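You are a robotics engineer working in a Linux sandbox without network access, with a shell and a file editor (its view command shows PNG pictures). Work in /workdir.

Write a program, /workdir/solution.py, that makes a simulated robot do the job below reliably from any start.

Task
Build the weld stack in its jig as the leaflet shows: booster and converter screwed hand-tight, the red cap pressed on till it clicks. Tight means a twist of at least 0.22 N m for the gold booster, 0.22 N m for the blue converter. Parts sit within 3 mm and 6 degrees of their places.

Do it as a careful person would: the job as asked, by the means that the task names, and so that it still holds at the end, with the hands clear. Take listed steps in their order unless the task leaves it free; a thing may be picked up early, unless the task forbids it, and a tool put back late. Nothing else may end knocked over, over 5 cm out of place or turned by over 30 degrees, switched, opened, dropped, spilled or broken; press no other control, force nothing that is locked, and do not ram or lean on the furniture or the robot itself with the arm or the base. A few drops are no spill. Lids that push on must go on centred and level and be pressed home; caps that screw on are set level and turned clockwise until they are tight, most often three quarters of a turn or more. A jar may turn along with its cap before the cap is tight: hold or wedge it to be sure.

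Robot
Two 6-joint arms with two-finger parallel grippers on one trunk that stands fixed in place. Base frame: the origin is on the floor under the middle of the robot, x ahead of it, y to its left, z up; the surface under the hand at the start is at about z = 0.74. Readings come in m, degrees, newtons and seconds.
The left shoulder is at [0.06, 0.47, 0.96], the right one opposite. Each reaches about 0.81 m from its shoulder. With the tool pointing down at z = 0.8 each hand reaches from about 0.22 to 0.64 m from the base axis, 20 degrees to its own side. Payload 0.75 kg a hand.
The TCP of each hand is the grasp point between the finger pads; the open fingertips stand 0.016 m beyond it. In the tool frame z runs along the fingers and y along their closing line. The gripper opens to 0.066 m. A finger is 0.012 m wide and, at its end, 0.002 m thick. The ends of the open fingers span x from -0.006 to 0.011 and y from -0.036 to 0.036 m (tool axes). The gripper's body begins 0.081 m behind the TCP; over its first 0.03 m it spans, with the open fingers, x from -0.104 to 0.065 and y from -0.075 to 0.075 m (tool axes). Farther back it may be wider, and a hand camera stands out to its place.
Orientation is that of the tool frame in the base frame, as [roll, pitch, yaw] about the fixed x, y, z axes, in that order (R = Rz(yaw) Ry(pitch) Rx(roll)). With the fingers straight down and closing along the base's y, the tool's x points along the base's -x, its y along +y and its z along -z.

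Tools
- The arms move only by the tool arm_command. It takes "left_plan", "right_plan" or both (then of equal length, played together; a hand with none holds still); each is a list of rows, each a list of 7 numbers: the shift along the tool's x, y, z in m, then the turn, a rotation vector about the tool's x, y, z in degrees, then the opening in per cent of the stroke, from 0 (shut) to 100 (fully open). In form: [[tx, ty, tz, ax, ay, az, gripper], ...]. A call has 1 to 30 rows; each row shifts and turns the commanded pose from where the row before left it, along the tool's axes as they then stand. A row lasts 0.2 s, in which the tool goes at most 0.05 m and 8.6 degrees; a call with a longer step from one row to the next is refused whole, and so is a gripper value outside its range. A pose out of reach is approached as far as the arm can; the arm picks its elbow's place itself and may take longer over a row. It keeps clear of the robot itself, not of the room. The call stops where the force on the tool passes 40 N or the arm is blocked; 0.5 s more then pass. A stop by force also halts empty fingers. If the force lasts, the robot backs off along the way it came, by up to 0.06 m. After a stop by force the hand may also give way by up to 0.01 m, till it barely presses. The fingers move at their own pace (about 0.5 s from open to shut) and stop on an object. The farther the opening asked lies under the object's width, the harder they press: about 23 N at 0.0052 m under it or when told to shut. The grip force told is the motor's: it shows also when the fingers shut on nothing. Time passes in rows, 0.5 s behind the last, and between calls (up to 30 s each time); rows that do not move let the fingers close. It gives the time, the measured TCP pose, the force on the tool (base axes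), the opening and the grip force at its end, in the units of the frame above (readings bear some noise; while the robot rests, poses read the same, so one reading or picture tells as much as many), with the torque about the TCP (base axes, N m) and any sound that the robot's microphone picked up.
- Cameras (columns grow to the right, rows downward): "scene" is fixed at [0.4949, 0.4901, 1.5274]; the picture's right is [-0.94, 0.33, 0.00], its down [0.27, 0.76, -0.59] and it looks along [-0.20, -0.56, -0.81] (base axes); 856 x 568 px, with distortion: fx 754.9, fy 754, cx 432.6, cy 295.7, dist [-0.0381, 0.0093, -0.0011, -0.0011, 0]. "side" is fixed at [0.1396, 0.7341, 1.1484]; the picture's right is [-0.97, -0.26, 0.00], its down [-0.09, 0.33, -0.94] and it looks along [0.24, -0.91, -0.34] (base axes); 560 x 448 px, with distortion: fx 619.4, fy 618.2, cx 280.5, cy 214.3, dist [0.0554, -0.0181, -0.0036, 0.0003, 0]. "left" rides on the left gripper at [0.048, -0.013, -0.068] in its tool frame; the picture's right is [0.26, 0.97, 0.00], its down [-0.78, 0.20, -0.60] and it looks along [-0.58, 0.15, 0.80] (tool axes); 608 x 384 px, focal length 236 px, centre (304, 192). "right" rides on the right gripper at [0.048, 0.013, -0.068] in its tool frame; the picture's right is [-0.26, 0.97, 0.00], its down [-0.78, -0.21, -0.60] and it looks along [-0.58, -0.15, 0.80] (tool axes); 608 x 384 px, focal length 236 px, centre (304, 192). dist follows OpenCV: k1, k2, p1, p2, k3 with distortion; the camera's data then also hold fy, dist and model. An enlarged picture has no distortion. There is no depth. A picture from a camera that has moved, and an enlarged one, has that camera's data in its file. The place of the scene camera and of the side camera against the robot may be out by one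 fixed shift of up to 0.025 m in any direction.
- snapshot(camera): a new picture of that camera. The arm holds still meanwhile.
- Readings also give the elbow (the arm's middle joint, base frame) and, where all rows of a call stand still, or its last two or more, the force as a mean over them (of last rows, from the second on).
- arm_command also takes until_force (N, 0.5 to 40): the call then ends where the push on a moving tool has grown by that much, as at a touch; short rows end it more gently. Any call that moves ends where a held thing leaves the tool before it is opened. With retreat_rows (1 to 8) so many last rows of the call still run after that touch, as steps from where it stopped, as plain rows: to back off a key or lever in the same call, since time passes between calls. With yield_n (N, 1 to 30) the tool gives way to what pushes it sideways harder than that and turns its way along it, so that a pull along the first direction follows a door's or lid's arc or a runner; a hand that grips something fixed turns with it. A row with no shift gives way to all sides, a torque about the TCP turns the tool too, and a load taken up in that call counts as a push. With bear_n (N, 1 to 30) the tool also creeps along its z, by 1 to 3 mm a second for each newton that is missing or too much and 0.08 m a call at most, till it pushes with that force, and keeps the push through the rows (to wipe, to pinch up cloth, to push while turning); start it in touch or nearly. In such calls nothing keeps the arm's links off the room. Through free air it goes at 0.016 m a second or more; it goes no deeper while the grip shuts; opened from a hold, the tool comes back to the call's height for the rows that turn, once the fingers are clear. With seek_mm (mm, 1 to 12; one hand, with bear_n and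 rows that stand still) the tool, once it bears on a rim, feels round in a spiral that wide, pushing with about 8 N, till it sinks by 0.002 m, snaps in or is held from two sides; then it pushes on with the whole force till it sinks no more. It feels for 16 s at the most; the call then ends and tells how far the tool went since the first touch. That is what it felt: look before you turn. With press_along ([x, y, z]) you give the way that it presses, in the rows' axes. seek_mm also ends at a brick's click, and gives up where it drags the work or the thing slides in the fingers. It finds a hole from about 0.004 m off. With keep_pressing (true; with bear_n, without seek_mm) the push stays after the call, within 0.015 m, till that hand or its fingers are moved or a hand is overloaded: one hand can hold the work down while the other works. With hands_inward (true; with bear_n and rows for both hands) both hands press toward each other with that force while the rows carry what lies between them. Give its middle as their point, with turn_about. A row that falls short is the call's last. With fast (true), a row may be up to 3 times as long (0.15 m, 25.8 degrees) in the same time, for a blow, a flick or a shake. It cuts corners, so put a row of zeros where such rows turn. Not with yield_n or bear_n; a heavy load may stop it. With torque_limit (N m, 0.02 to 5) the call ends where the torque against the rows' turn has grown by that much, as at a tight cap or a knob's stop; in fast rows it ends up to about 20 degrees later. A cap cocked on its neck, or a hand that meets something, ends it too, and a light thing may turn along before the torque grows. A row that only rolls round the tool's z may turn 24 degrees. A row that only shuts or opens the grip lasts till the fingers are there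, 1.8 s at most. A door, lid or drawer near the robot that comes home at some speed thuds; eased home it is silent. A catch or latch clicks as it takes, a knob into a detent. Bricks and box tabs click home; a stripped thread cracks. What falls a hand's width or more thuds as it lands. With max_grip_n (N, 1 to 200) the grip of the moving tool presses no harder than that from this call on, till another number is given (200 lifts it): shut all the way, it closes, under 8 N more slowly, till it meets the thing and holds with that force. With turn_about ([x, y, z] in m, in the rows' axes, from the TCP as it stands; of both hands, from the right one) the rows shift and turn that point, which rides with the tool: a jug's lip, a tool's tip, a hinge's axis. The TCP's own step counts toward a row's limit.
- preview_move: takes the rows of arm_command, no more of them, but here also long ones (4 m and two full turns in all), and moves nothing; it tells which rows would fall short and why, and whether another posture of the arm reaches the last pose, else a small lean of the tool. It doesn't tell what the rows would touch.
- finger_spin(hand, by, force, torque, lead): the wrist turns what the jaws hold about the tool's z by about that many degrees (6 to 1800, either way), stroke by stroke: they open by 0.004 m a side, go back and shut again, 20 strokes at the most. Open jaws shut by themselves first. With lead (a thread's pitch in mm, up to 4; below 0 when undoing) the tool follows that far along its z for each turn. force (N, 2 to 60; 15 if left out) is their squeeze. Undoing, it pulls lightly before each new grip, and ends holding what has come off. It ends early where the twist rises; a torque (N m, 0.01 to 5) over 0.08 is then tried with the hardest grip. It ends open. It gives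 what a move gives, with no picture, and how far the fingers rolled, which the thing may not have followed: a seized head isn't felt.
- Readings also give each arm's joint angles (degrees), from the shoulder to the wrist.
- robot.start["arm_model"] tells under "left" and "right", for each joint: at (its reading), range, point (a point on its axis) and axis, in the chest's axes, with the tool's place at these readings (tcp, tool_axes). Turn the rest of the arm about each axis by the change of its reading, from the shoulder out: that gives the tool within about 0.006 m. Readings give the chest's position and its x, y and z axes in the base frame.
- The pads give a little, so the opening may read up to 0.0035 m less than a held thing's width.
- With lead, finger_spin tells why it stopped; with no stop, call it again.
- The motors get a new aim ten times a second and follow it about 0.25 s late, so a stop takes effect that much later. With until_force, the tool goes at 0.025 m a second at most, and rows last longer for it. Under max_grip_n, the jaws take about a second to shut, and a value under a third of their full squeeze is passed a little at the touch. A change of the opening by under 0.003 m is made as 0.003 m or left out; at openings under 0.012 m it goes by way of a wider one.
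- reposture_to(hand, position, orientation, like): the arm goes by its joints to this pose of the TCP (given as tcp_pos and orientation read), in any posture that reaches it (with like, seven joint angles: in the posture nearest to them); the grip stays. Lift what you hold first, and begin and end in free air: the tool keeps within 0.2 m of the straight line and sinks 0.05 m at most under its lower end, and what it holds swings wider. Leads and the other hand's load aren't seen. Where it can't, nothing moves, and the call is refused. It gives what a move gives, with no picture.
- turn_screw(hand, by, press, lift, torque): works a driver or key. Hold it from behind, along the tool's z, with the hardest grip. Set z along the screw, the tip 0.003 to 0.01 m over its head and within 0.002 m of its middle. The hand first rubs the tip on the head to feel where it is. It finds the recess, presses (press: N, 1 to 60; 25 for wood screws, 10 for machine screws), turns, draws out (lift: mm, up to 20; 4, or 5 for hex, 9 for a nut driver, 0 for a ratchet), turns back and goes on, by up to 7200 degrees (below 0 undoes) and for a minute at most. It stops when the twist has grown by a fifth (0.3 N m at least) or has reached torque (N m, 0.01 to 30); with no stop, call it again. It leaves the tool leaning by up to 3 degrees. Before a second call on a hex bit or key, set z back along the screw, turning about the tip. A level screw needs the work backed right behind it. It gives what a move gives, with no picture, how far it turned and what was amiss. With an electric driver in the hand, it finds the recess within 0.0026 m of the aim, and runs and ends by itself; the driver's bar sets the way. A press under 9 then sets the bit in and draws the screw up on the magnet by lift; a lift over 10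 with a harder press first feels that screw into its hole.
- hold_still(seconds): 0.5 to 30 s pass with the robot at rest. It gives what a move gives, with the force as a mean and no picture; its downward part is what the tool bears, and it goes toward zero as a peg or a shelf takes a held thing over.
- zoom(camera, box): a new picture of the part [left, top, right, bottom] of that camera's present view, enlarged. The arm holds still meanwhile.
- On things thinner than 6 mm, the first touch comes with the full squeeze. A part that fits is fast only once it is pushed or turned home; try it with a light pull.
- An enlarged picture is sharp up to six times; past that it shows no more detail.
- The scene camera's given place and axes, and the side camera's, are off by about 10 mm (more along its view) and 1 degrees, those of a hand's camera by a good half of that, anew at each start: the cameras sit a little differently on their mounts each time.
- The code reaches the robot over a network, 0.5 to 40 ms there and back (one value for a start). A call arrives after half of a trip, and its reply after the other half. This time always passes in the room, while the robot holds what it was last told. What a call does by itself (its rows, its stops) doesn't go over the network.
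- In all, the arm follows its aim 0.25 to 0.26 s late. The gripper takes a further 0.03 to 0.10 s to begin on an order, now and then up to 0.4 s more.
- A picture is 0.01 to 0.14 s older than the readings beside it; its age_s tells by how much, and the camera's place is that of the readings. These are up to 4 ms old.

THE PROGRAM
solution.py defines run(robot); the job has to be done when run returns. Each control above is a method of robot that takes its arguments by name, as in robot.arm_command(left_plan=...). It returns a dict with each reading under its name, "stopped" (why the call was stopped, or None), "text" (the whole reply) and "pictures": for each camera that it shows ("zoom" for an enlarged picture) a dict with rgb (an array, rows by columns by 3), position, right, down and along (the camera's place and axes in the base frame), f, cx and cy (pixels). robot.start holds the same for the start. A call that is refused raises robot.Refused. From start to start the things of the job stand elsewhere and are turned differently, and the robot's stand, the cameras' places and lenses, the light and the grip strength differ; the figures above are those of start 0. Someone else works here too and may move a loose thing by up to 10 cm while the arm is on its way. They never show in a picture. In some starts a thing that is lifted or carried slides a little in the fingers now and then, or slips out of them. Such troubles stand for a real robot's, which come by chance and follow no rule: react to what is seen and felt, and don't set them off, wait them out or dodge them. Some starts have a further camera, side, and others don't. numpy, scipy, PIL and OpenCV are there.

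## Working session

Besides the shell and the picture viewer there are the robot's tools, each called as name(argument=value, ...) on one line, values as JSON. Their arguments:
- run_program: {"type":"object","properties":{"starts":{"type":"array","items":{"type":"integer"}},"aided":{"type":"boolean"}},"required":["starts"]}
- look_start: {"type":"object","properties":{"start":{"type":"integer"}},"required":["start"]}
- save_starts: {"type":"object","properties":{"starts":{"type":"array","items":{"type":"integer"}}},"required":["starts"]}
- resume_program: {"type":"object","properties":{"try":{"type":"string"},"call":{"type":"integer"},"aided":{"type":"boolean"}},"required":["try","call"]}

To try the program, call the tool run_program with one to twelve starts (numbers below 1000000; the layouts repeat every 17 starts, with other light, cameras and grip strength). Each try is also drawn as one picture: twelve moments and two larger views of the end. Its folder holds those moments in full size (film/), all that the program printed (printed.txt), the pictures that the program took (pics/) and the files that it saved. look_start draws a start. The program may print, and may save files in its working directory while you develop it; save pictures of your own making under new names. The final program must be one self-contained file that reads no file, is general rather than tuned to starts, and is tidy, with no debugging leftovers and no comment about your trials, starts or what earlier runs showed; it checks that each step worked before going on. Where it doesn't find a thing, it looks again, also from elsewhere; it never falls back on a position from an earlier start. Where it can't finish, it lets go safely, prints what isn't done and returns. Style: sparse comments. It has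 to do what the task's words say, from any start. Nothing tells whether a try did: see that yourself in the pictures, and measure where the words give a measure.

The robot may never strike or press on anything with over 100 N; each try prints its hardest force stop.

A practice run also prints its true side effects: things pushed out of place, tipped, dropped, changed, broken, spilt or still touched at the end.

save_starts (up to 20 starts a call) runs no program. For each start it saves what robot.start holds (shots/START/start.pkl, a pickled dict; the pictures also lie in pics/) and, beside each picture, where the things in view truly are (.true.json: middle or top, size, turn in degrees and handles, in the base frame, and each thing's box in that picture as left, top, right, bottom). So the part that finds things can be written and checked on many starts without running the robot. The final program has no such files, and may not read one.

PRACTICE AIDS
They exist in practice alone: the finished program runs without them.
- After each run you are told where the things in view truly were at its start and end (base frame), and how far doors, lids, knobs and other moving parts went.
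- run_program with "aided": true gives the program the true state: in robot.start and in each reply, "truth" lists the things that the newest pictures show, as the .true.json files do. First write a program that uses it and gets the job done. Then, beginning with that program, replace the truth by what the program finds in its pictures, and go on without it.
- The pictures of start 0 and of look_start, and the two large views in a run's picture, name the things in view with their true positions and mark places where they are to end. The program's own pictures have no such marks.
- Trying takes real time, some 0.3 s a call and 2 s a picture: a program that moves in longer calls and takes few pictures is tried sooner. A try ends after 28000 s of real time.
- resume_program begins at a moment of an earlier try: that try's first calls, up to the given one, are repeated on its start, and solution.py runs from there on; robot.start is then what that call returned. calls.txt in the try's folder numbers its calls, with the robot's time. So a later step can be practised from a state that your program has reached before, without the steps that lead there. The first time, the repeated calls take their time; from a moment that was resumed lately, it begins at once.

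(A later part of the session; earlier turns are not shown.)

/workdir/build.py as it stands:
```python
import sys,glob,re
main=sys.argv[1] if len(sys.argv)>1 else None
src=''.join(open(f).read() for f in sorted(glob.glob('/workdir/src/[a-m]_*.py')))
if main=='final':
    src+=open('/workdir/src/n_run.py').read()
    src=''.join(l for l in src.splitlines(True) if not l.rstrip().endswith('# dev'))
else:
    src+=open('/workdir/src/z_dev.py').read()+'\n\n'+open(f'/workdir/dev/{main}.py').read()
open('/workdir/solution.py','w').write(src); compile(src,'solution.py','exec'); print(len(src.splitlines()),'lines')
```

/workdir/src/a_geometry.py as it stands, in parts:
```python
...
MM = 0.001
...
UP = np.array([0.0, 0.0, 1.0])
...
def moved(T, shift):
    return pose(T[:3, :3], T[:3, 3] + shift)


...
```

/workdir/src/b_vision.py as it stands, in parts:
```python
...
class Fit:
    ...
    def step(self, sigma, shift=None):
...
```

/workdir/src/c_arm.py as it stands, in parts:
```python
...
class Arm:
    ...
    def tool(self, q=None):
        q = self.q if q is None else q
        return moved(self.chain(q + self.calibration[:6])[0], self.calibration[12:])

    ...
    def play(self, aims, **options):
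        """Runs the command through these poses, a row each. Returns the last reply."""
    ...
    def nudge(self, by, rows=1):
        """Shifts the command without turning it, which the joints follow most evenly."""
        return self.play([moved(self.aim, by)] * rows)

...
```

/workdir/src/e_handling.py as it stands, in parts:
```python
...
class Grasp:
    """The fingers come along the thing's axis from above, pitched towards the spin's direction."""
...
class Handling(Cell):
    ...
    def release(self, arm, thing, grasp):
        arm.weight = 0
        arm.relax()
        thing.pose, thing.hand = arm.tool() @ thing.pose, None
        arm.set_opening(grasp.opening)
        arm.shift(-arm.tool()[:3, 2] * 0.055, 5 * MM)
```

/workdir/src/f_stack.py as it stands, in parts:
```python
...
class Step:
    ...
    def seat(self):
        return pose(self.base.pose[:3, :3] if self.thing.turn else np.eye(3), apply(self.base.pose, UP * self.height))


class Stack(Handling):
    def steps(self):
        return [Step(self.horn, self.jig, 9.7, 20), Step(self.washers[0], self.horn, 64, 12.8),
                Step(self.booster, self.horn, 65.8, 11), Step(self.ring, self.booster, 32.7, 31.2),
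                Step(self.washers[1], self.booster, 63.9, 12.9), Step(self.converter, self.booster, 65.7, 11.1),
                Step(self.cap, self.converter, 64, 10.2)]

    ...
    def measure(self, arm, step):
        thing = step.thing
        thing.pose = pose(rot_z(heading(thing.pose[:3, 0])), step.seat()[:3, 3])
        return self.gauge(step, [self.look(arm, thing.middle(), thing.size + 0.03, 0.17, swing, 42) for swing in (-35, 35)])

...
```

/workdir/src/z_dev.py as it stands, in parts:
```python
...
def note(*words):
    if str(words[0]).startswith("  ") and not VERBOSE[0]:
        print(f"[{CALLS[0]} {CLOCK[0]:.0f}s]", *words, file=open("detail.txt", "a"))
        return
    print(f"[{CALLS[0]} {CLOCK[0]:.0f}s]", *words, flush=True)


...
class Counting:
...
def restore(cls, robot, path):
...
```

resume_program(try="033_start0", call=302)

```text
start 0: the program ran to its end; ended at 1727 s after 998 calls; force stops 0; side effects: stack cap is still touched; picture: runs/037_start0/film.png
truly, at the start (base frame, m): silver horn middle [0.361, 0.04, 0.778], turned 89.0 degrees; copper washer middle [0.545, 0.14, 0.756], turned -84.0 degrees; black mounting ring middle [0.323, 0.185, 0.747], turned 24.0 degrees; copper washer middle [0.551, 0.082, 0.756], turned -84.0 degrees; gold booster middle [0.548, -0.131, 0.761], turned -93.0 degrees; blue converter middle [0.45, -0.147, 0.761], turned 111.0 degrees; red dust cap middle [0.361, -0.085, 0.748], turned 89.0 degrees; washer holder middle [0.548, 0.111, 0.749], turned -84.0 degrees; leaflet middle [0.71, -0.041, 0.873], turned -87.0 degrees
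truly, at the end (base frame, m): silver horn middle [0.465, -0.009, 0.788], turned 89.0 degrees; copper washer middle [0.465, -0.009, 0.815], turned -77.0 degrees; black mounting ring middle [0.466, -0.009, 0.856], turned -97.0 degrees; copper washer middle [0.465, -0.009, 0.88], turned -111.0 degrees; gold booster middle [0.465, -0.009, 0.854], turned -113.0 degrees; blue converter middle [0.465, -0.009, 0.918], turned -118.0 degrees; red dust cap middle [0.466, -0.009, 0.957], turned 133.0 degrees; washer holder middle [0.547, 0.112, 0.749], turned -85.0 degrees; leaflet middle [0.71, -0.041, 0.873], turned -87.0 degrees
erter 0.74 booster 0.68
[1016 1313s] in hand moved [ 0.2 -0.1  0.1 -0.   0.   0. ]
[1028 1329s] at [ 0.1 -0.2 12. ] [ 1.51  1.53 -1.65]
[1028 1329s] at [ 0.1 -0.2 12. ] [ 1.51  1.53 -1.65]
[1037 1341s] at [1.2 0.2 4. ] [0.81 0.4  2.6 ]
[1037 1341s] at [1.2 0.2 4. ] [0.81 0.4  2.6 ]
[1043 1351s] gauge converter | jig 0.00 converter 0.74 booster 0.68
[1043 1351s] measured [0.05 0.6  4.07] lean 0.4 [ 0.4669 -0.0087  0.9228]
[1069 1407s] gauge converter | jig 0.00 converter 0.75 booster 0.70
[1069 1407s] measured [0.08 0.84 2.39] lean 0.4 [ 0.467  -0.0085  0.9211]
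[1098 1464s] gauge converter | jig 0.00 converter 0.75 booster 0.71
[1098 1464s] measured [0.03 0.69 1.43] lean 0.4 [ 0.467  -0.0088  0.9202]
[1124 1518s] gauge converter | jig 0.00 converter 0.73 booster 0.70
[1124 1518s] measured [ 0.02  0.66 -0.21] lean 0.2 [ 0.4671 -0.0087  0.9186]
[1145 1566s] stopped stopped in row 18 (right hand): the torque grew by the amount asked; the commanded pose is now the measured one
[1153 1575s] gauge converter | jig 0.00 converter 0.75 booster 0.71
[1153 1575s] measured [-0.01  0.45 -1.17] lean 0.2 [ 0.4672 -0.0088  0.9176]
[1194 1607s] torques [0.08 0.2  0.4  0.45 0.41 0.47 0.33 0.33 0.35 0.31 0.4  0.41 0.47 0.5  0.61 0.56 0.65 0.63 0.57 0.66 0.68 0.7  0.6  0.58 0.61 0.53 0.57 0.56 0.5  0.52 0.51 0.48 0.44 0.42 0.48 0.39 0.43 0.37 0.29] free [ 0.09  0.09  0.07  0.1   0.07  0.09  0.08  0.1   0.08  0.09  0.11  0.08  0.09  0.11  0.11  0.07 -0.27]
[1203 1618s] gauge converter | jig 0.00 converter 0.73 booster 0.63 ; jig 0.00 converter 0.73 booster 0.70
[1203 1618s] measured [ 0.    0.23 -0.67] lean 0.1 [ 0.467  -0.0089  0.9181]
[1203 1618s] CHECKPOINT converter 1203
[1203 1618s] bring cap 1.45 right 25 0
[1208 1624s] before cap | cap 0.77
[1229 1651s] short 0.3 miss [-0.2  1.3 -0.4 -0.6 -0.4  0.2]
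[1239 1662s] held cap | jig 0.00 cap 0.75 converter 0.69
[1239 1662s] in hand moved [ 1.1  2.4  0.4  0.1  0.2 -0.1]
[1250 1676s] at [-1.  -0.9 10.9] [-4.67 -5.31  0.24]
[1257 1681s] held cap | jig 0.00 cap 0.77 converter 0.68
[1257 1681s] in hand moved [ 0.1  0.1 -0.1 -0.  -0.1  0. ]
[1268 1696s] at [-0.7 -0.6 10.3] [-3.98 -4.8  -1.43]
[1274 1700s] held cap | jig 0.00 cap 0.77 converter 0.67
[1274 1700s] in hand moved [-0.2  0.2 -0.1 -0.1 -0.1  0. ]
[1287 1716s] at [0.3 0.3 8.5] [-4.15 -4.68 -1.18]
[1287 1716s] at [0.3 0.3 8.5] [-4.15 -4.68 -1.18]
[1295 1727s] at [0.8 0.4 3.9] [1.24 1.   1.98]
[1295 1727s] at [0.8 0.4 3.9] [1.24 1.   1.98]
[1295 1727s] CHECKPOINT cap on 1295
```

```bash
cd /workdir && cat runs/037_start0/printed.txt | cut -c1-250 
```

```text
[302 0s] restage booster 2.37 right 68 0 [ 0.5  -0.32  0.74] [0. 0. 1.]
[307 364s] before booster | booster 0.71
[326 389s] short 0.3 miss [ 0.9  1.2 -0.3 -0.6  0.  -0.1]
[341 405s] held booster | booster 0.73
[341 405s] in hand moved [-0.1  1.5 -0.4  0.1 -0.6 -0.3]
[362 434s] bring booster 0.41 right 25 0
[368 441s] before booster | booster 0.75
[385 463s] short 0.1 miss [ 0.3 -0.2 -0.   0.1  0.1  0.2]
[393 472s] held booster | jig 0.69 booster 0.72 horn 0.74
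[393 472s] in hand moved [-0.2  0.1  0.5 -0.1 -0.1  0. ]
[404 487s] at [-0.7 -1.2 11.6] [-0.6  -0.85 -0.63]
[411 493s] held booster | jig 0.57 booster 0.72 horn 0.73
[411 493s] in hand moved [-0.1 -0.1 -0.  -0.   0.1  0. ]
[424 511s] at [-0.9 -0.7 11.5] [-0.65 -0.55 -0.53]
[431 516s] held booster | jig 0.70 booster 0.73 horn 0.70
[431 516s] in hand moved [ 0.  -0.2 -0.1  0.  -0.1 -0. ]
[445 534s] at [-0.7 -1.4 11.5] [-3.17 -4.35  0.45]
[452 539s] held booster | jig 0.74 booster 0.71 horn 0.73
[452 539s] in hand moved [ 0.2  0.   0.3  0.   0.1 -0. ]
[467 559s] at [-0.3 -0.3 11.8] [-1.5  -2.03 -0.97]
[467 559s] at [-0.3 -0.3 11.8] [-1.5  -2.03 -0.97]
[473 567s] at [ 0.7  1.1 11. ] [-0.34 -1.    3.88]
[474 585s] at [1.3 1.1 3.4] [-0.27 -1.93  7.61]
[483 597s] gauge booster | jig 0.66 booster 0.66 horn 0.72
[483 597s] measured [-0.   -0.1   4.92] lean 0.4 [ 0.4676 -0.0089  0.8589]
[509 651s] gauge booster | jig 0.70 booster 0.68 horn 0.76
[509 651s] measured [-0.07 -0.27  3.93] lean 0.5 [ 0.4675 -0.0093  0.8579]
[539 706s] gauge booster | jig 0.70 booster 0.67 horn 0.76
[539 706s] measured [-0.07 -0.26  2.68] lean 0.5 [ 0.4675 -0.0091  0.8567]
[569 760s] gauge booster | jig 0.68 booster 0.67 horn 0.76
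[569 760s] measured [-0.02 -0.44  1.42] lean 0.3 [ 0.4676 -0.0093  0.8554]
[590 809s] stopped stopped in row 13 (right hand): the torque grew by the amount asked; the commanded pose is now the measured one
[596 816s] gauge booster | jig 0.67 booster 0.67 horn 0.76
[596 816s] measured [-0.11 -0.3   0.42] lean 0.5 [ 0.4676 -0.0091  0.8544]
[637 848s] torques [0.07 0.18 0.21 0.45 0.47 0.4  0.47 0.41 0.41 0.39 0.39 0.34 0.36 0.28 0.35 0.24 0.26 0.3  0.3  0.36 0.41 0.43 0.49 0.51 0.52 0.47 0.55 0.55 0.48 0.46 0.42 0.43 0.37 0.38 0.38 0.36 0.38 0.31 0.33] free [ 0.08  0.06  0.08  0.08  0.0
[646 860s] gauge booster | jig 0.68 booster 0.74 horn 0.67 ; jig 0.56 booster 0.70 horn 0.72
[646 860s] measured [-0.21 -0.18  0.14] lean 0.1 [ 0.4671 -0.0086  0.8541]
[646 860s] CHECKPOINT booster 646
[646 860s] bring ring 2.03 left 25 0
[651 866s] before ring | ring 0.71
[665 884s] short 0.3 miss [ 0.1  1.2 -0.4 -0.3 -0.2  0.1]
[674 894s] held ring | jig 0.00 ring 0.75 booster 0.76
[674 894s] in hand moved [-0.1  1.1 -0.2 -0.6  0.1  0.3]
[691 917s] at [ 0.3  0.3 31.8] [-0.42  0.2   0.57]
[691 917s] at [ 0.3  0.3 31.8] [-0.42  0.2   0.57]
[718 953s] at [ 1.2  0.5 -0. ] [-0.06 -0.13  7.52]
[718 953s] at [ 1.2  0.5 -0. ] [-0.06 -0.13  7.52]
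[727 964s] gauge ring | jig 0.63 ring 0.71 booster 0.65 ; jig 0.60 ring 0.69 booster 0.66
[727 964s] measured [0.69 0.4  0.12] lean 0.8 [ 0.4679 -0.0081  0.8554]
[727 964s] CHECKPOINT ring 727
[727 964s] bring second washer 1.31 left 25 0
[731 968s] before second washer | second washer 0.67
[749 993s] short -0.8 miss [ 0.9 -0.3  0.8 -0.   0.   0.3]
[760 1004s] held second washer | jig 0.00 second washer 0.76 booster 0.68
[760 1004s] in hand moved [ 0.1  0.3  1.3 -0.1 -0.   0.1]
[774 1023s] at [-0.6 -0.7 13.4] [ 0.67 -0.6   1.18]
[779 1026s] held second washer | jig 0.00 second washer 0.76 booster 0.68
[779 1026s] in hand moved [ 0.3 -0.2  0.   0.1  0.2 -0. ]
[793 1045s] at [-0.2  0.5 12.7] [-2.78  3.3  -0.06]
[793 1045s] at [-0.2  0.5 12.7] [-2.78  3.3  -0.06]
[797 1050s] at [ 0.   0.1 11.1] [-0.21  0.62  3.78]
[797 1050s] at [ 0.   0.1 11.1] [-0.21  0.62  3.78]
[802 1054s] held second washer | jig 0.00 second washer 0.76 booster 0.69
[802 1054s] in hand moved [ 0.   0.  -0.   0.1 -0.  -0. ]
[818 1075s] at [-1.1  0.4 12.9] [-1.51  2.6   0.26]
[823 1078s] held second washer | jig 0.00 second washer 0.77 booster 0.71
[823 1078s] in hand moved [ 0.   0.1 -0.1 -0.1 -0.1  0.1]
[838 1097s] at [-0.6  0.7 13.7] [-1.28  1.72  0.71]
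[838 1097s] at [-0.6  0.7 13.7] [-1.28  1.72  0.71]
[850 1114s] at [ 0.8 -0.9  5.3] [-1.61  2.82  4.8 ]
[850 1114s] at [ 0.8 -0.9  5.3] [-1.61  2.82  4.8 ]
[859 1124s] gauge second washer | jig 0.00 second washer 0.66 booster 0.63 ; jig 0.00 second washer 0.70 booster 0.66
[859 1124s] measured [ 0.14 -0.55 -0.22] lean 1.9 [ 0.4665 -0.0085  0.8806]
[859 1124s] CHECKPOINT second washer 859
[859 1124s] restage converter 0.86 right 58 0 [ 0.44 -0.22  0.74] [0. 0. 1.]
[864 1132s] before converter | converter 0.67
[884 1157s] short 0.1 miss [ 0.5  0.7 -0.1 -0.6 -0.  -0.3]
[898 1172s] held converter | converter 0.76
[898 1172s] in hand moved [-0.1  0.4  0.1  0.  -0.  -0. ]
[922 1206s] bring converter 0.37 right 25 0
[928 1213s] before converter | converter 0.69
[944 1234s] short 0.5 miss [-0.6  0.1 -0.5 -0.1  0.2 -0.1]
[954 1245s] held converter | jig 0.00 converter 0.73 booster 0.66
[954 1245s] in hand moved [-0.2  0.5  0.9 -0.2 -0.   0.1]
[966 1259s] at [-1.9 -1.9 10.5] [-2.59 -3.13 -2.93]
[973 1265s] held converter | jig 0.00 converter 0.73 booster 0.63
[973 1265s] in hand moved [ 0.1 -0.  -0.2  0.  -0.  -0. ]
[987 1282s] at [-0.6 -0.7 10.5] [-0.88 -0.99 -1.91]
[994 1288s] held converter | jig 0.00 converter 0.74 booster 0.68
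[994 1288s] in hand moved [-0.2 -0.2 -0.   0.   0.   0. ]
[1011 1309s] at [-0.9 -0.9 10.6] [-2.6  -3.03 -2.07]
[1016 1313s] held converter | jig 0.09 converter 0.74 booster 0.68
[1016 1313s] in hand moved [ 0.2 -0.1  0.1 -0.   0.   0. ]
[1028 1329s] at [ 0.1 -0.2 12. ] [ 1.51  1.53 -1.65]
[1028 1329s] at [ 0.1 -0.2 12. ] [ 1.51  1.53 -1.65]
[1037 1341s] at [1.2 0.2 4. ] [0.81 0.4  2.6 ]
[1037 1341s] at [1.2 0.2 4. ] [0.81 0.4  2.6 ]
[1043 1351s] gauge converter | jig 0.00 converter 0.74 booster 0.68
[1043 1351s] measured [0.05 0.6  4.07] lean 0.4 [ 0.4669 -0.0087  0.9228]
[1069 1407s] gauge converter | jig 0.00 converter 0.75 booster 0.70
[1069 1407s] measured [0.08 0.84 2.39] lean 0.4 [ 0.467  -0.0085  0.9211]
[1098 1464s] gauge converter | jig 0.00 converter 0.75 booster 0.71
[1098 1464s] measured [0.03 0.69 1.43] lean 0.4 [ 0.467  -0.0088  0.9202]
[1124 1518s] gauge converter | jig 0.00 converter 0.73 booster 0.70
[1124 1518s] measured [ 0.02  0.66 -0.21] lean 0.2 [ 0.4671 -0.0087  0.9186]
[1145 1566s] stopped stopped in row 18 (right hand): the torque grew by the amount asked; the commanded pose is now the measured one
[1153 1575s] gauge converter | jig 0.00 converter 0.75 booster 0.71
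[1153 1575s] measured [-0.01  0.45 -1.17] lean 0.2 [ 0.4672 -0.0088  0.9176]
[1194 1607s] torques [0.08 0.2  0.4  0.45 0.41 0.47 0.33 0.33 0.35 0.31 0.4  0.41 0.47 0.5  0.61 0.56 0.65 0.63 0.57 0.66 0.68 0.7  0.6  0.58 0.61 0.53 0.57 0.56 0.5  0.52 0.51 0.48 0.44 0.42 0.48 0.39 0.43 0.37 0.29] free [ 0.09  0.09  0.07  0.1   0
[1203 1618s] gauge converter | jig 0.00 converter 0.73 booster 0.63 ; jig 0.00 converter 0.73 booster 0.70
[1203 1618s] measured [ 0.    0.23 -0.67] lean 0.1 [ 0.467  -0.0089  0.9181]
[1203 1618s] CHECKPOINT converter 1203
[1203 1618s] bring cap 1.45 right 25 0
[1208 1624s] before cap | cap 0.77
[1229 1651s] short 0.3 miss [-0.2  1.3 -0.4 -0.6 -0.4  0.2]
[1239 1662s] held cap | jig 0.00 cap 0.75 converter 0.69
[1239 1662s] in hand moved [ 1.1  2.4  0.4  0.1  0.2 -0.1]
[1250 1676s] at [-1.  -0.9 10.9] [-4.67 -5.31  0.24]
[1257 1681s] held cap | jig 0.00 cap 0.77 converter 0.68
[1257 1681s] in hand moved [ 0.1  0.1 -0.1 -0.  -0.1  0. ]
[1268 1696s] at [-0.7 -0.6 10.3] [-3.98 -4.8  -1.43]
[1274 1700s] held cap | jig 0.00 cap 0.77 converter 0.67
[1274 1700s] in hand moved [-0.2  0.2 -0.1 -0.1 -0.1  0. ]
[1287 1716s] at [0.3 0.3 8.5] [-4.15 -4.68 -1.18]
[1287 1716s] at [0.3 0.3 8.5] [-4.15 -4.68 -1.18]
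[1295 1727s] at [0.8 0.4 3.9] [1.24 1.   1.98]
[1295 1727s] at [0.8 0.4 3.9] [1.24 1.   1.98]
[1295 1727s] CHECKPOINT cap on 1295
```

```bash
cd /workdir; tail -1 runs/037_start0/calls.txt; grep refused runs/037_start0/detail.txt; cat > dev/t3.py <<'EOF'
def run(robot):
    job=restore(Stack,Counting(robot),'/workdir/runs/037_start0/ck_1295.pkl')
    name,*g=job.grasp
    arm=job.arms[0]; thing=job.cap; grasp=Grasp(thing,*g); step=job.steps()[6]
    for k in range(22):
        r=arm.nudge(-UP*2*MM,4) if arm.aim is not None else None
        if r is None: break
        note(((arm.tool()@thing.pose-step.seat())[:3,3]/MM).round(1),arm.force,arm.opening,[(k,v) for k,v in r.items() if 'sound' in k or 'hear' in k])
        if k==0: print(r['text'])
        if 'click' in r['text']: print(r['text']); break
    arm.play([moved(arm.aim,UP*0.002*k)]) if 0 else None
    job.release(arm,thing,grasp); job.measure(arm,step)
EOF
python3 build.py t3
```

```text
1295 1726.8 s arm_command
[331 396s]   refused reposture_to it found no way there; nothing moved
[331 396s]   refused reposture_to it found no way there; nothing moved
[333 398s]   refused reposture_to it found no way there; nothing moved
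[889 1164s]   refused reposture_to it found no way there; nothing moved
[890 1166s]   refused reposture_to it found no way there; nothing moved
1575 lines
```

View /workdir/runs/037_start0/film.png

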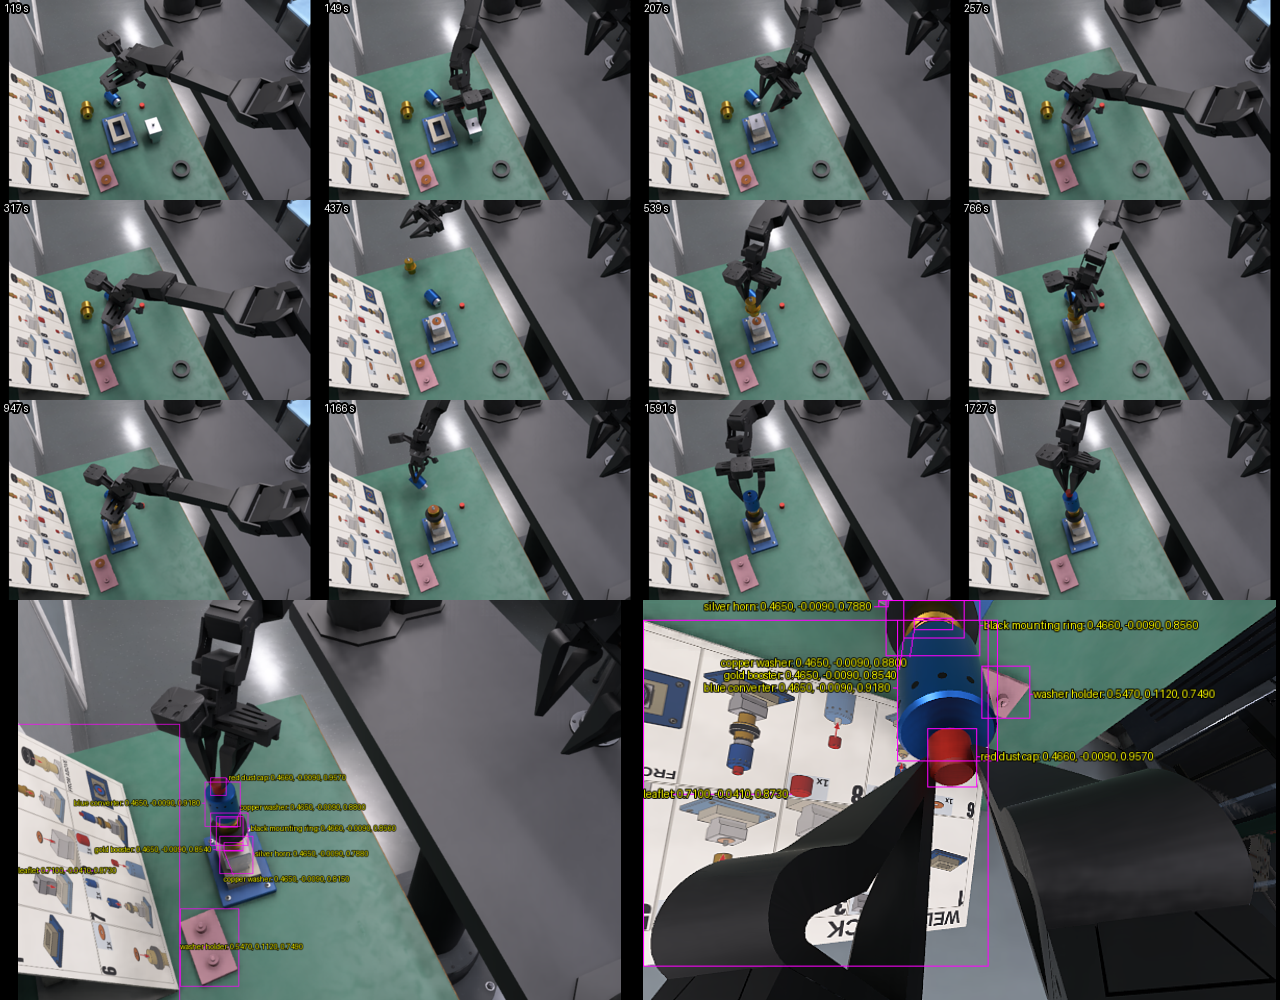

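resume_program(try="037_start0", call=1295)

```text
start 0: the program ran to its end; ended at 1769 s after 31 calls; force stops 0; side effects: none; picture: runs/038_start0/film.png
truly, at the start (base frame, m): silver horn middle [0.361, 0.04, 0.778], turned 89.0 degrees; copper washer middle [0.545, 0.14, 0.756], turned -84.0 degrees; black mounting ring middle [0.323, 0.185, 0.747], turned 24.0 degrees; copper washer middle [0.551, 0.082, 0.756], turned -84.0 degrees; gold booster middle [0.548, -0.131, 0.761], turned -93.0 degrees; blue converter middle [0.45, -0.147, 0.761], turned 111.0 degrees; red dust cap middle [0.361, -0.085, 0.748], turned 89.0 degrees; washer holder middle [0.548, 0.111, 0.749], turned -84.0 degrees; leaflet middle [0.71, -0.041, 0.873], turned -87.0 degrees
truly, at the end (base frame, m): silver horn middle [0.465, -0.009, 0.788], turned 90.0 degrees; copper washer middle [0.464, -0.009, 0.815], turned -77.0 degrees; black mounting ring middle [0.465, -0.009, 0.856], turned -96.0 degrees; copper washer middle [0.465, -0.009, 0.88], turned -110.0 degrees; gold booster middle [0.465, -0.009, 0.854], turned -111.0 degrees; blue converter middle [0.465, -0.009, 0.918], turned -117.0 degrees; red dust cap middle [0.465, -0.009, 0.953], turned 132.0 degrees; leaflet middle [0.71, -0.041, 0.873], turned -87.0 degrees; washer holder middle [0.548, 0.111, 0.749], turned -84.0 degrees
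[1296 1730s] [1.1 0.7 2.4] [1.42 0.77 4.47] 0.0172 []
time: 1729.6
left_tcp_pos: [0.1715, 0.2088, 1.1869]
left_orientation: [178.5, 24.7, 168.6]
left_force: [0.2, 0.1, -1.4]
left_mean force: [0.05, 0.11, 0.23]
left_wrist_torque: [-0.01, 0.01, 0.0]
left_opening: 0.0484
left_grasp_force: 0.1
left_joint angles: [83.5, -16.8, 0.0, 86.6, -24.6, 102.6, 65.3]
left_elbow: [0.0571, 0.4998, 1.2639]
right_tcp_pos: [0.466, -0.0176, 0.9684]
right_orientation: [179.2, 22.5, -135.3]
right_force: [1.6, 0.4, 5.8]
right_mean force: [1.42, 0.77, 4.47]
right_wrist_torque: [-0.11, 0.12, 0.0]
right_opening: 0.0172
right_grasp_force: 23.3
right_joint angles: [48.3, 38.0, 0.0, 53.4, -0.6, 66.2, 3.5]
right_elbow: [0.2141, -0.2969, 1.1599]
right joints allow a turn about the tool's z of: [170.0, -170.0]
chest position: [-0.0002, 0.0001, 0.96]
chest axes: [[1.0, 0.0, 0.0001], [0.0, 1.0, 0.0], [-0.0001, 0.0, 1.0]]
[1297 1731s] [2.3 1.1 2.2] [2.22 2.1  9.28] 0.0172 []
[1298 1732s] [2.7 1.1 2.3] [ 2.47  1.9  10.02] 0.0172 []
[1299 1734s] [2.6 0.9 2.3] [1.91 0.74 9.71] 0.0172 []
[1300 1735s] [3.3 1.6 2.2] [ 2.11  1.35 11.49] 0.0172 []
[1301 1736s] [3.2 1.3 2.2] [ 2.43  1.62 11.86] 0.0172 []
[1302 1738s] [3.9 2.1 2.4] [ 1.83  0.91 12.54] 0.0172 []
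[1303 1739s] [4.  1.8 2.3] [ 2.59  1.28 13.49] 0.0172 []
[1304 1740s] [4.1 1.9 2.3] [ 2.2   0.99 14.35] 0.0172 []
[1305 1742s] [4.3 2.1 2.4] [ 1.82  0.7  14.27] 0.0172 []
[1306 1743s] [4.5 2.3 2.4] [ 1.81  0.87 14.9 ] 0.0172 []
[1307 1744s] [4.7 2.4 2.4] [ 1.9   0.57 15.71] 0.0172 []
[1308 1746s] [5.  2.5 2.3] [ 2.21  0.86 16.67] 0.0172 []
[1309 1747s] [5.4 2.3 1.4] [ 1.19  0.6  17.17] 0.0172 [('heard', 'snap')]
[1310 1748s] [5.5 2.3 1.4] [ 0.55 -0.82 16.89] 0.0172 []
[1311 1750s] [6.1 2.7 1.2] [ 1.44  0.09 18.37] 0.0172 []
[1312 1751s] [6.2 2.5 1.1] [ 1.79  0.12 19.42] 0.0172 []
[1313 1752s] [6.3 2.4 1. ] [ 1.02 -0.68 19.34] 0.0172 []
[1314 1754s] [6.9 2.9 0.2] [ 0.87 -0.68 20.29] 0.0172 []
[1315 1755s] [ 6.8  2.6 -2.4] [ 1.89  0.11 19.91] 0.0172 []
[1316 1756s] [ 7.   2.5 -3.2] [ 2.59 -0.22 21.36] 0.0172 []
[1317 1758s] [ 7.1  2.5 -3.3] [ 0.06 -2.35 20.26] 0.0172 []
[1326 1769s] gauge cap | jig 0.00 cap 0.76 converter 0.74 ; jig 0.00 cap 0.77 converter 0.77
[1326 1769s] measured [-0.   -0.02  0.65] lean 0.1 [ 0.4668 -0.0088  0.9538]
```

```bash
cd /workdir && cat runs/038_start0/printed.txt | cut -c1-250 
```

```text
[1296 1730s] [1.1 0.7 2.4] [1.42 0.77 4.47] 0.0172 []
time: 1729.6
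left_tcp_pos: [0.1715, 0.2088, 1.1869]
left_orientation: [178.5, 24.7, 168.6]
left_force: [0.2, 0.1, -1.4]
left_mean force: [0.05, 0.11, 0.23]
left_wrist_torque: [-0.01, 0.01, 0.0]
left_opening: 0.0484
left_grasp_force: 0.1
left_joint angles: [83.5, -16.8, 0.0, 86.6, -24.6, 102.6, 65.3]
left_elbow: [0.0571, 0.4998, 1.2639]
right_tcp_pos: [0.466, -0.0176, 0.9684]
right_orientation: [179.2, 22.5, -135.3]
right_force: [1.6, 0.4, 5.8]
right_mean force: [1.42, 0.77, 4.47]
right_wrist_torque: [-0.11, 0.12, 0.0]
right_opening: 0.0172
right_grasp_force: 23.3
right_joint angles: [48.3, 38.0, 0.0, 53.4, -0.6, 66.2, 3.5]
right_elbow: [0.2141, -0.2969, 1.1599]
right joints allow a turn about the tool's z of: [170.0, -170.0]
chest position: [-0.0002, 0.0001, 0.96]
chest axes: [[1.0, 0.0, 0.0001], [0.0, 1.0, 0.0], [-0.0001, 0.0, 1.0]]
[1297 1731s] [2.3 1.1 2.2] [2.22 2.1  9.28] 0.0172 []
[1298 1732s] [2.7 1.1 2.3] [ 2.47  1.9  10.02] 0.0172 []
[1299 1734s] [2.6 0.9 2.3] [1.91 0.74 9.71] 0.0172 []
[1300 1735s] [3.3 1.6 2.2] [ 2.11  1.35 11.49] 0.0172 []
[1301 1736s] [3.2 1.3 2.2] [ 2.43  1.62 11.86] 0.0172 []
[1302 1738s] [3.9 2.1 2.4] [ 1.83  0.91 12.54] 0.0172 []
[1303 1739s] [4.  1.8 2.3] [ 2.59  1.28 13.49] 0.0172 []
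[1304 1740s] [4.1 1.9 2.3] [ 2.2   0.99 14.35] 0.0172 []
[1305 1742s] [4.3 2.1 2.4] [ 1.82  0.7  14.27] 0.0172 []
[1306 1743s] [4.5 2.3 2.4] [ 1.81  0.87 14.9 ] 0.0172 []
[1307 1744s] [4.7 2.4 2.4] [ 1.9   0.57 15.71] 0.0172 []
[1308 1746s] [5.  2.5 2.3] [ 2.21  0.86 16.67] 0.0172 []
[1309 1747s] [5.4 2.3 1.4] [ 1.19  0.6  17.17] 0.0172 [('heard', 'snap')]
[1310 1748s] [5.5 2.3 1.4] [ 0.55 -0.82 16.89] 0.0172 []
[1311 1750s] [6.1 2.7 1.2] [ 1.44  0.09 18.37] 0.0172 []
[1312 1751s] [6.2 2.5 1.1] [ 1.79  0.12 19.42] 0.0172 []
[1313 1752s] [6.3 2.4 1. ] [ 1.02 -0.68 19.34] 0.0172 []
[1314 1754s] [6.9 2.9 0.2] [ 0.87 -0.68 20.29] 0.0172 []
[1315 1755s] [ 6.8  2.6 -2.4] [ 1.89  0.11 19.91] 0.0172 []
[1316 1756s] [ 7.   2.5 -3.2] [ 2.59 -0.22 21.36] 0.0172 []
[1317 1758s] [ 7.1  2.5 -3.3] [ 0.06 -2.35 20.26] 0.0172 []
[1326 1769s] gauge cap | jig 0.00 cap 0.76 converter 0.74 ; jig 0.00 cap 0.77 converter 0.77
[1326 1769s] measured [-0.   -0.02  0.65] lean 0.1 [ 0.4668 -0.0088  0.9538]
```

```bash
cd /workdir; awk '{n=substr($1,2)+0} (n>=394&&n<=473)||(n>=955&&n<=1012)' runs/037_start0/detail.txt
```

```text
[395 475s]   glide 16.7 [ 0.6 -0.4 -0.1] [ 1.4  0.6 -0.5]
[396 476s]   glide 11.4 [ 0.2 -0.1 -0. ] [ 0.91  0.68 -0.13]
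[397 477s]   glide 9.8 [-0.2 -0.4 -0. ] [ 1.06  1.07 -0.09]
[398 478s]   glide 7.1 [-0.6 -0.   0. ] [1.37 1.17 0.19]
[399 480s]   glide 5.4 [0.2 0.6 0.1] [1.1  1.33 0.01]
[400 481s]   glide 4.5 [0.3 0.8 0.1] [ 0.49  0.84 -0.15]
[401 483s]   glide 3.3 [0.  0.6 0.1] [ 0.33  0.61 -0.08]
[402 484s]   glide 2.8 [0.3 0.9 0.1] [0.42 0.43 0.06]
[403 486s]   glide 0.9 [0.8 1.  0.1] [-0.53 -0.53 -0.42]
[404 487s]   glide -0.1 [0.7 1.2 0.1] [-0.6  -0.85 -0.63]
[411 493s]   cam [0.18 0.19 0.05 0.03 0.03 0.02] base [-0.1   0.01 -0.02 -0.07 -0.02  0.04]
[413 495s]   glide 15.0 [-0.2  0.5  0.1] [1.  0.8 0.1]
[414 496s]   glide 12.4 [-0.6  0.5  0.1] [ 1.11  1.04 -0.21]
[415 497s]   glide 9.8 [-0.5  0.4  0.1] [0.97 0.97 0.04]
[416 498s]   glide 6.7 [0.1 1.  0.1] [-0.48 -0.64 -0.55]
[417 500s]   glide 6.3 [-0.4  0.   0. ] [ 0.46  0.35 -0.09]
[418 502s]   glide 4.6 [ 0.2 -0.6 -0.1] [ 1.14  1.25 -0.14]
[419 503s]   glide 3.9 [ 0.2 -0.4 -0.1] [ 0.86  0.93 -0.13]
[420 505s]   glide 2.7 [ 0.5 -0.4 -0.1] [0.78 0.44 0.05]
[421 506s]   glide 2.3 [ 0.6 -0.2 -0.1] [ 0.53  0.22 -0.39]
[422 508s]   glide 0.9 [ 0.9  0.2 -0. ] [ 1.09  1.47 -0.2 ]
[423 509s]   glide 0.4 [0.8 0.4 0. ] [-0.63 -1.08 -0.46]
[424 511s]   glide -0.2 [0.9 0.7 0. ] [-0.65 -0.55 -0.53]
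[431 516s]   cam [ 0.04  0.21 -0.03 -0.02  0.   -0.01] base [-0.04 -0.11 -0.02 -0.    0.    0.01]
[435 520s]   glide 15.0 [ 2.6  1.1 -0. ] [-0.6 -0.2 -1.2]
[436 521s]   glide 10.5 [2.8 2.5 0.1] [-1.37 -1.14 -0.76]
[437 522s]   glide 8.8 [2.1 1.6 0.1] [ 0.15  0.85 -0.29]
[438 523s]   glide 6.3 [1.6 1.4 0.1] [ 0.5  -0.35 -0.39]
[439 525s]   glide 3.9 [1.8 2.2 0.2] [-0.69 -0.95 -0.64]
[440 526s]   glide 3.6 [1.7 2.3 0.2] [-0.96 -1.04 -0.82]
[441 528s]   glide 2.3 [1.6 2.5 0.2] [-1.08 -1.33 -0.77]
[442 530s]   glide 0.4 [1.2 2.6 0.2] [-3.72 -4.35 -1.05]
[443 531s]   glide 0.4 [0.9 2.3 0.2] [-3.28 -3.9  -1.21]
[444 533s]   glide 0.4 [0.6 1.8 0.2] [-4.23 -4.85 -0.36]
[445 534s]   glide -0.2 [0.7 1.4 0.1] [-3.17 -4.35  0.45]
[452 539s]   cam [ 0.01 -0.1   0.14  0.01 -0.    0.  ] base [ 0.01 -0.05 -0.01 -0.01  0.01  0.01]
[456 543s]   glide 15.5 [ 0.1 -2.3 -0.3] [-0.4  0.5 -0.4]
[457 544s]   glide 11.3 [ 0.7 -1.  -0.1] [1.49 1.28 0.14]
[458 546s]   glide 8.2 [ 1.   0.1 -0. ] [ 0.63  1.67 -0.42]
[459 547s]   glide 6.8 [0.8 0.7 0. ] [-1.62 -1.47 -0.81]
[460 548s]   glide 5.4 [0.5 0.6 0. ] [-0.34 -0.32 -0.85]
[461 550s]   glide 2.9 [0.6 1.3 0.1] [-2.09 -2.09 -1.04]
[462 551s]   glide 2.8 [-0.   0.9  0.1] [-0.4  -0.2  -0.84]
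[463 553s]   glide 2.9 [-0.2  1.   0.1] [-1.97 -1.89 -1.2 ]
[464 554s]   glide 2.7 [-0.2  1.   0.1] [-1.16 -1.56 -0.95]
[465 556s]   glide 1.0 [-0.1  0.8  0.1] [-2.34 -2.94 -1.17]
[466 558s]   glide 0.6 [0.3 0.5 0. ] [-1.31 -1.81 -1.26]
[467 559s]   glide 0.0 [0.3 0.3 0. ] [-1.5  -2.03 -0.97]
[467 559s]   sink 0.0 [466.3 -10.  886.7] [-1.5  -2.03 -0.97]
[468 560s]   sink 0.2 [466.4  -9.4 886.5] [ 0.83  0.74 -0.02]
[469 562s]   sink 0.5 [466.3  -9.3 886.2] [-1.3  -1.58 -0.65]
[470 563s]   sink 0.5 [466.6  -9.  886.1] [0.95 1.09 0.34]
[471 564s]   sink 0.7 [466.7  -9.  886. ] [-2.09 -2.4   1.91]
[472 566s]   sink 0.8 [466.8  -8.9 885.9] [-2.32 -3.33  2.02]
[473 567s]   sink 0.8 [466.9  -8.9 885.8] [-0.34 -1.    3.88]
[958 1248s]   glide 16.9 [-0.6 -0.5 -0.1] [ 0.7  0.7 -2.6]
[959 1250s]   glide 13.9 [-0.9 -0.4 -0.1] [ 0.78  1.23 -0.95]
[960 1251s]   glide 11.1 [-1.   0.2  0. ] [ 0.9   1.23 -1.5 ]
[961 1252s]   glide 9.1 [-1.   0.6  0.1] [ 1.25  1.01 -1.17]
[962 1253s]   glide 7.2 [ 0.5 -0.3 -0.1] [ 1.19  0.95 -1.25]
[963 1255s]   glide 3.9 [1.6 0.8 0.3] [ 1.48  1.3  -1.39]
[964 1256s]   glide 2.7 [1.9 1.2 0.4] [-0.66 -1.02 -1.94]
[965 1258s]   glide 2.2 [1.9 1.4 0.4] [-0.06 -0.26 -1.85]
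[966 1259s]   glide -0.9 [1.9 2.  0.5] [-2.59 -3.13 -2.93]
[973 1265s]   cam [ 0.43 -0.2   0.05  0.02  0.04  0.02] base [ 0.19 -0.04  0.01  0.01  0.07  0.  ]
[977 1268s]   glide 14.6 [-1.8 -0.4 -0.2] [-0.3 -0.7 -2.4]
[978 1270s]   glide 12.4 [-0.1 -0.9 -0.2] [-0.33 -0.85 -1.78]
[979 1271s]   glide 10.8 [ 0.4 -0.2 -0. ] [ 0.76  0.53 -1.33]
[980 1272s]   glide 8.2 [0.3 0.2 0.1] [ 1.31  1.08 -1.51]
[981 1273s]   glide 7.6 [-0.1 -0.  -0. ] [ 0.79  1.13 -1.15]
[982 1274s]   glide 5.1 [0.1 0.5 0.1] [-0.43 -0.51 -1.77]
[983 1276s]   glide 4.5 [-0.4 -0.  -0. ] [ 0.97  1.04 -1.19]
[984 1278s]   glide 3.4 [0.2 0.4 0.1] [-0.07 -0.21 -1.81]
[985 1279s]   glide 2.8 [-0.  0.  0.] [ 0.84  0.52 -1.21]
[986 1281s]   glide 1.6 [-0.1  0.3  0.1] [-0.25 -0.25 -1.73]
[987 1282s]   glide -1.2 [0.7 1.  0.2] [-0.88 -0.99 -1.91]
[994 1288s]   cam [ 0.29  0.    0.17 -0.01  0.02 -0.  ] base [ 0.09 -0.08  0.    0.03  0.07  0.  ]
[998 1291s]   glide 17.2 [-0.4 -1.1 -0.3] [-0.3 -1.3 -1.7]
[999 1292s]   glide 15.9 [-1.6 -2.4 -0.6] [ 0.75  1.06 -1.02]
[1000 1294s]   glide 11.5 [-0.7 -0.8 -0.2] [ 1.46  1.64 -1.02]
[1001 1295s]   glide 9.6 [-0.8 -0.4 -0.1] [ 1.21  0.99 -1.45]
[1002 1296s]   glide 8.9 [-0.9 -0.3 -0.1] [ 1.06  1.47 -1.08]
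[1003 1297s]   glide 5.4 [-0.1  0.8  0.2] [ 1.29  1.22 -0.93]
[1004 1299s]   glide 4.8 [-0.   1.   0.2] [ 0.32  0.46 -1.52]
[1005 1300s]   glide 4.1 [0.9 0.  0. ] [ 0.23  0.22 -1.64]
[1006 1302s]   glide 3.6 [1.  0.2 0.1] [-0.03  0.01 -1.85]
[1007 1303s]   glide 2.9 [1.  0.3 0.1] [-0.47 -0.74 -1.88]
[1008 1305s]   glide 1.4 [0.9 0.5 0.2] [-1.08 -1.14 -2.31]
[1009 1306s]   glide 1.0 [0.8 0.7 0.2] [-0.67 -0.7  -1.94]
[1010 1308s]   glide 0.7 [0.6 0.8 0.2] [-1.37 -1.36 -2.38]
[1011 1309s]   glide -1.0 [0.9 1.1 0.3] [-2.6  -3.03 -2.07]
```

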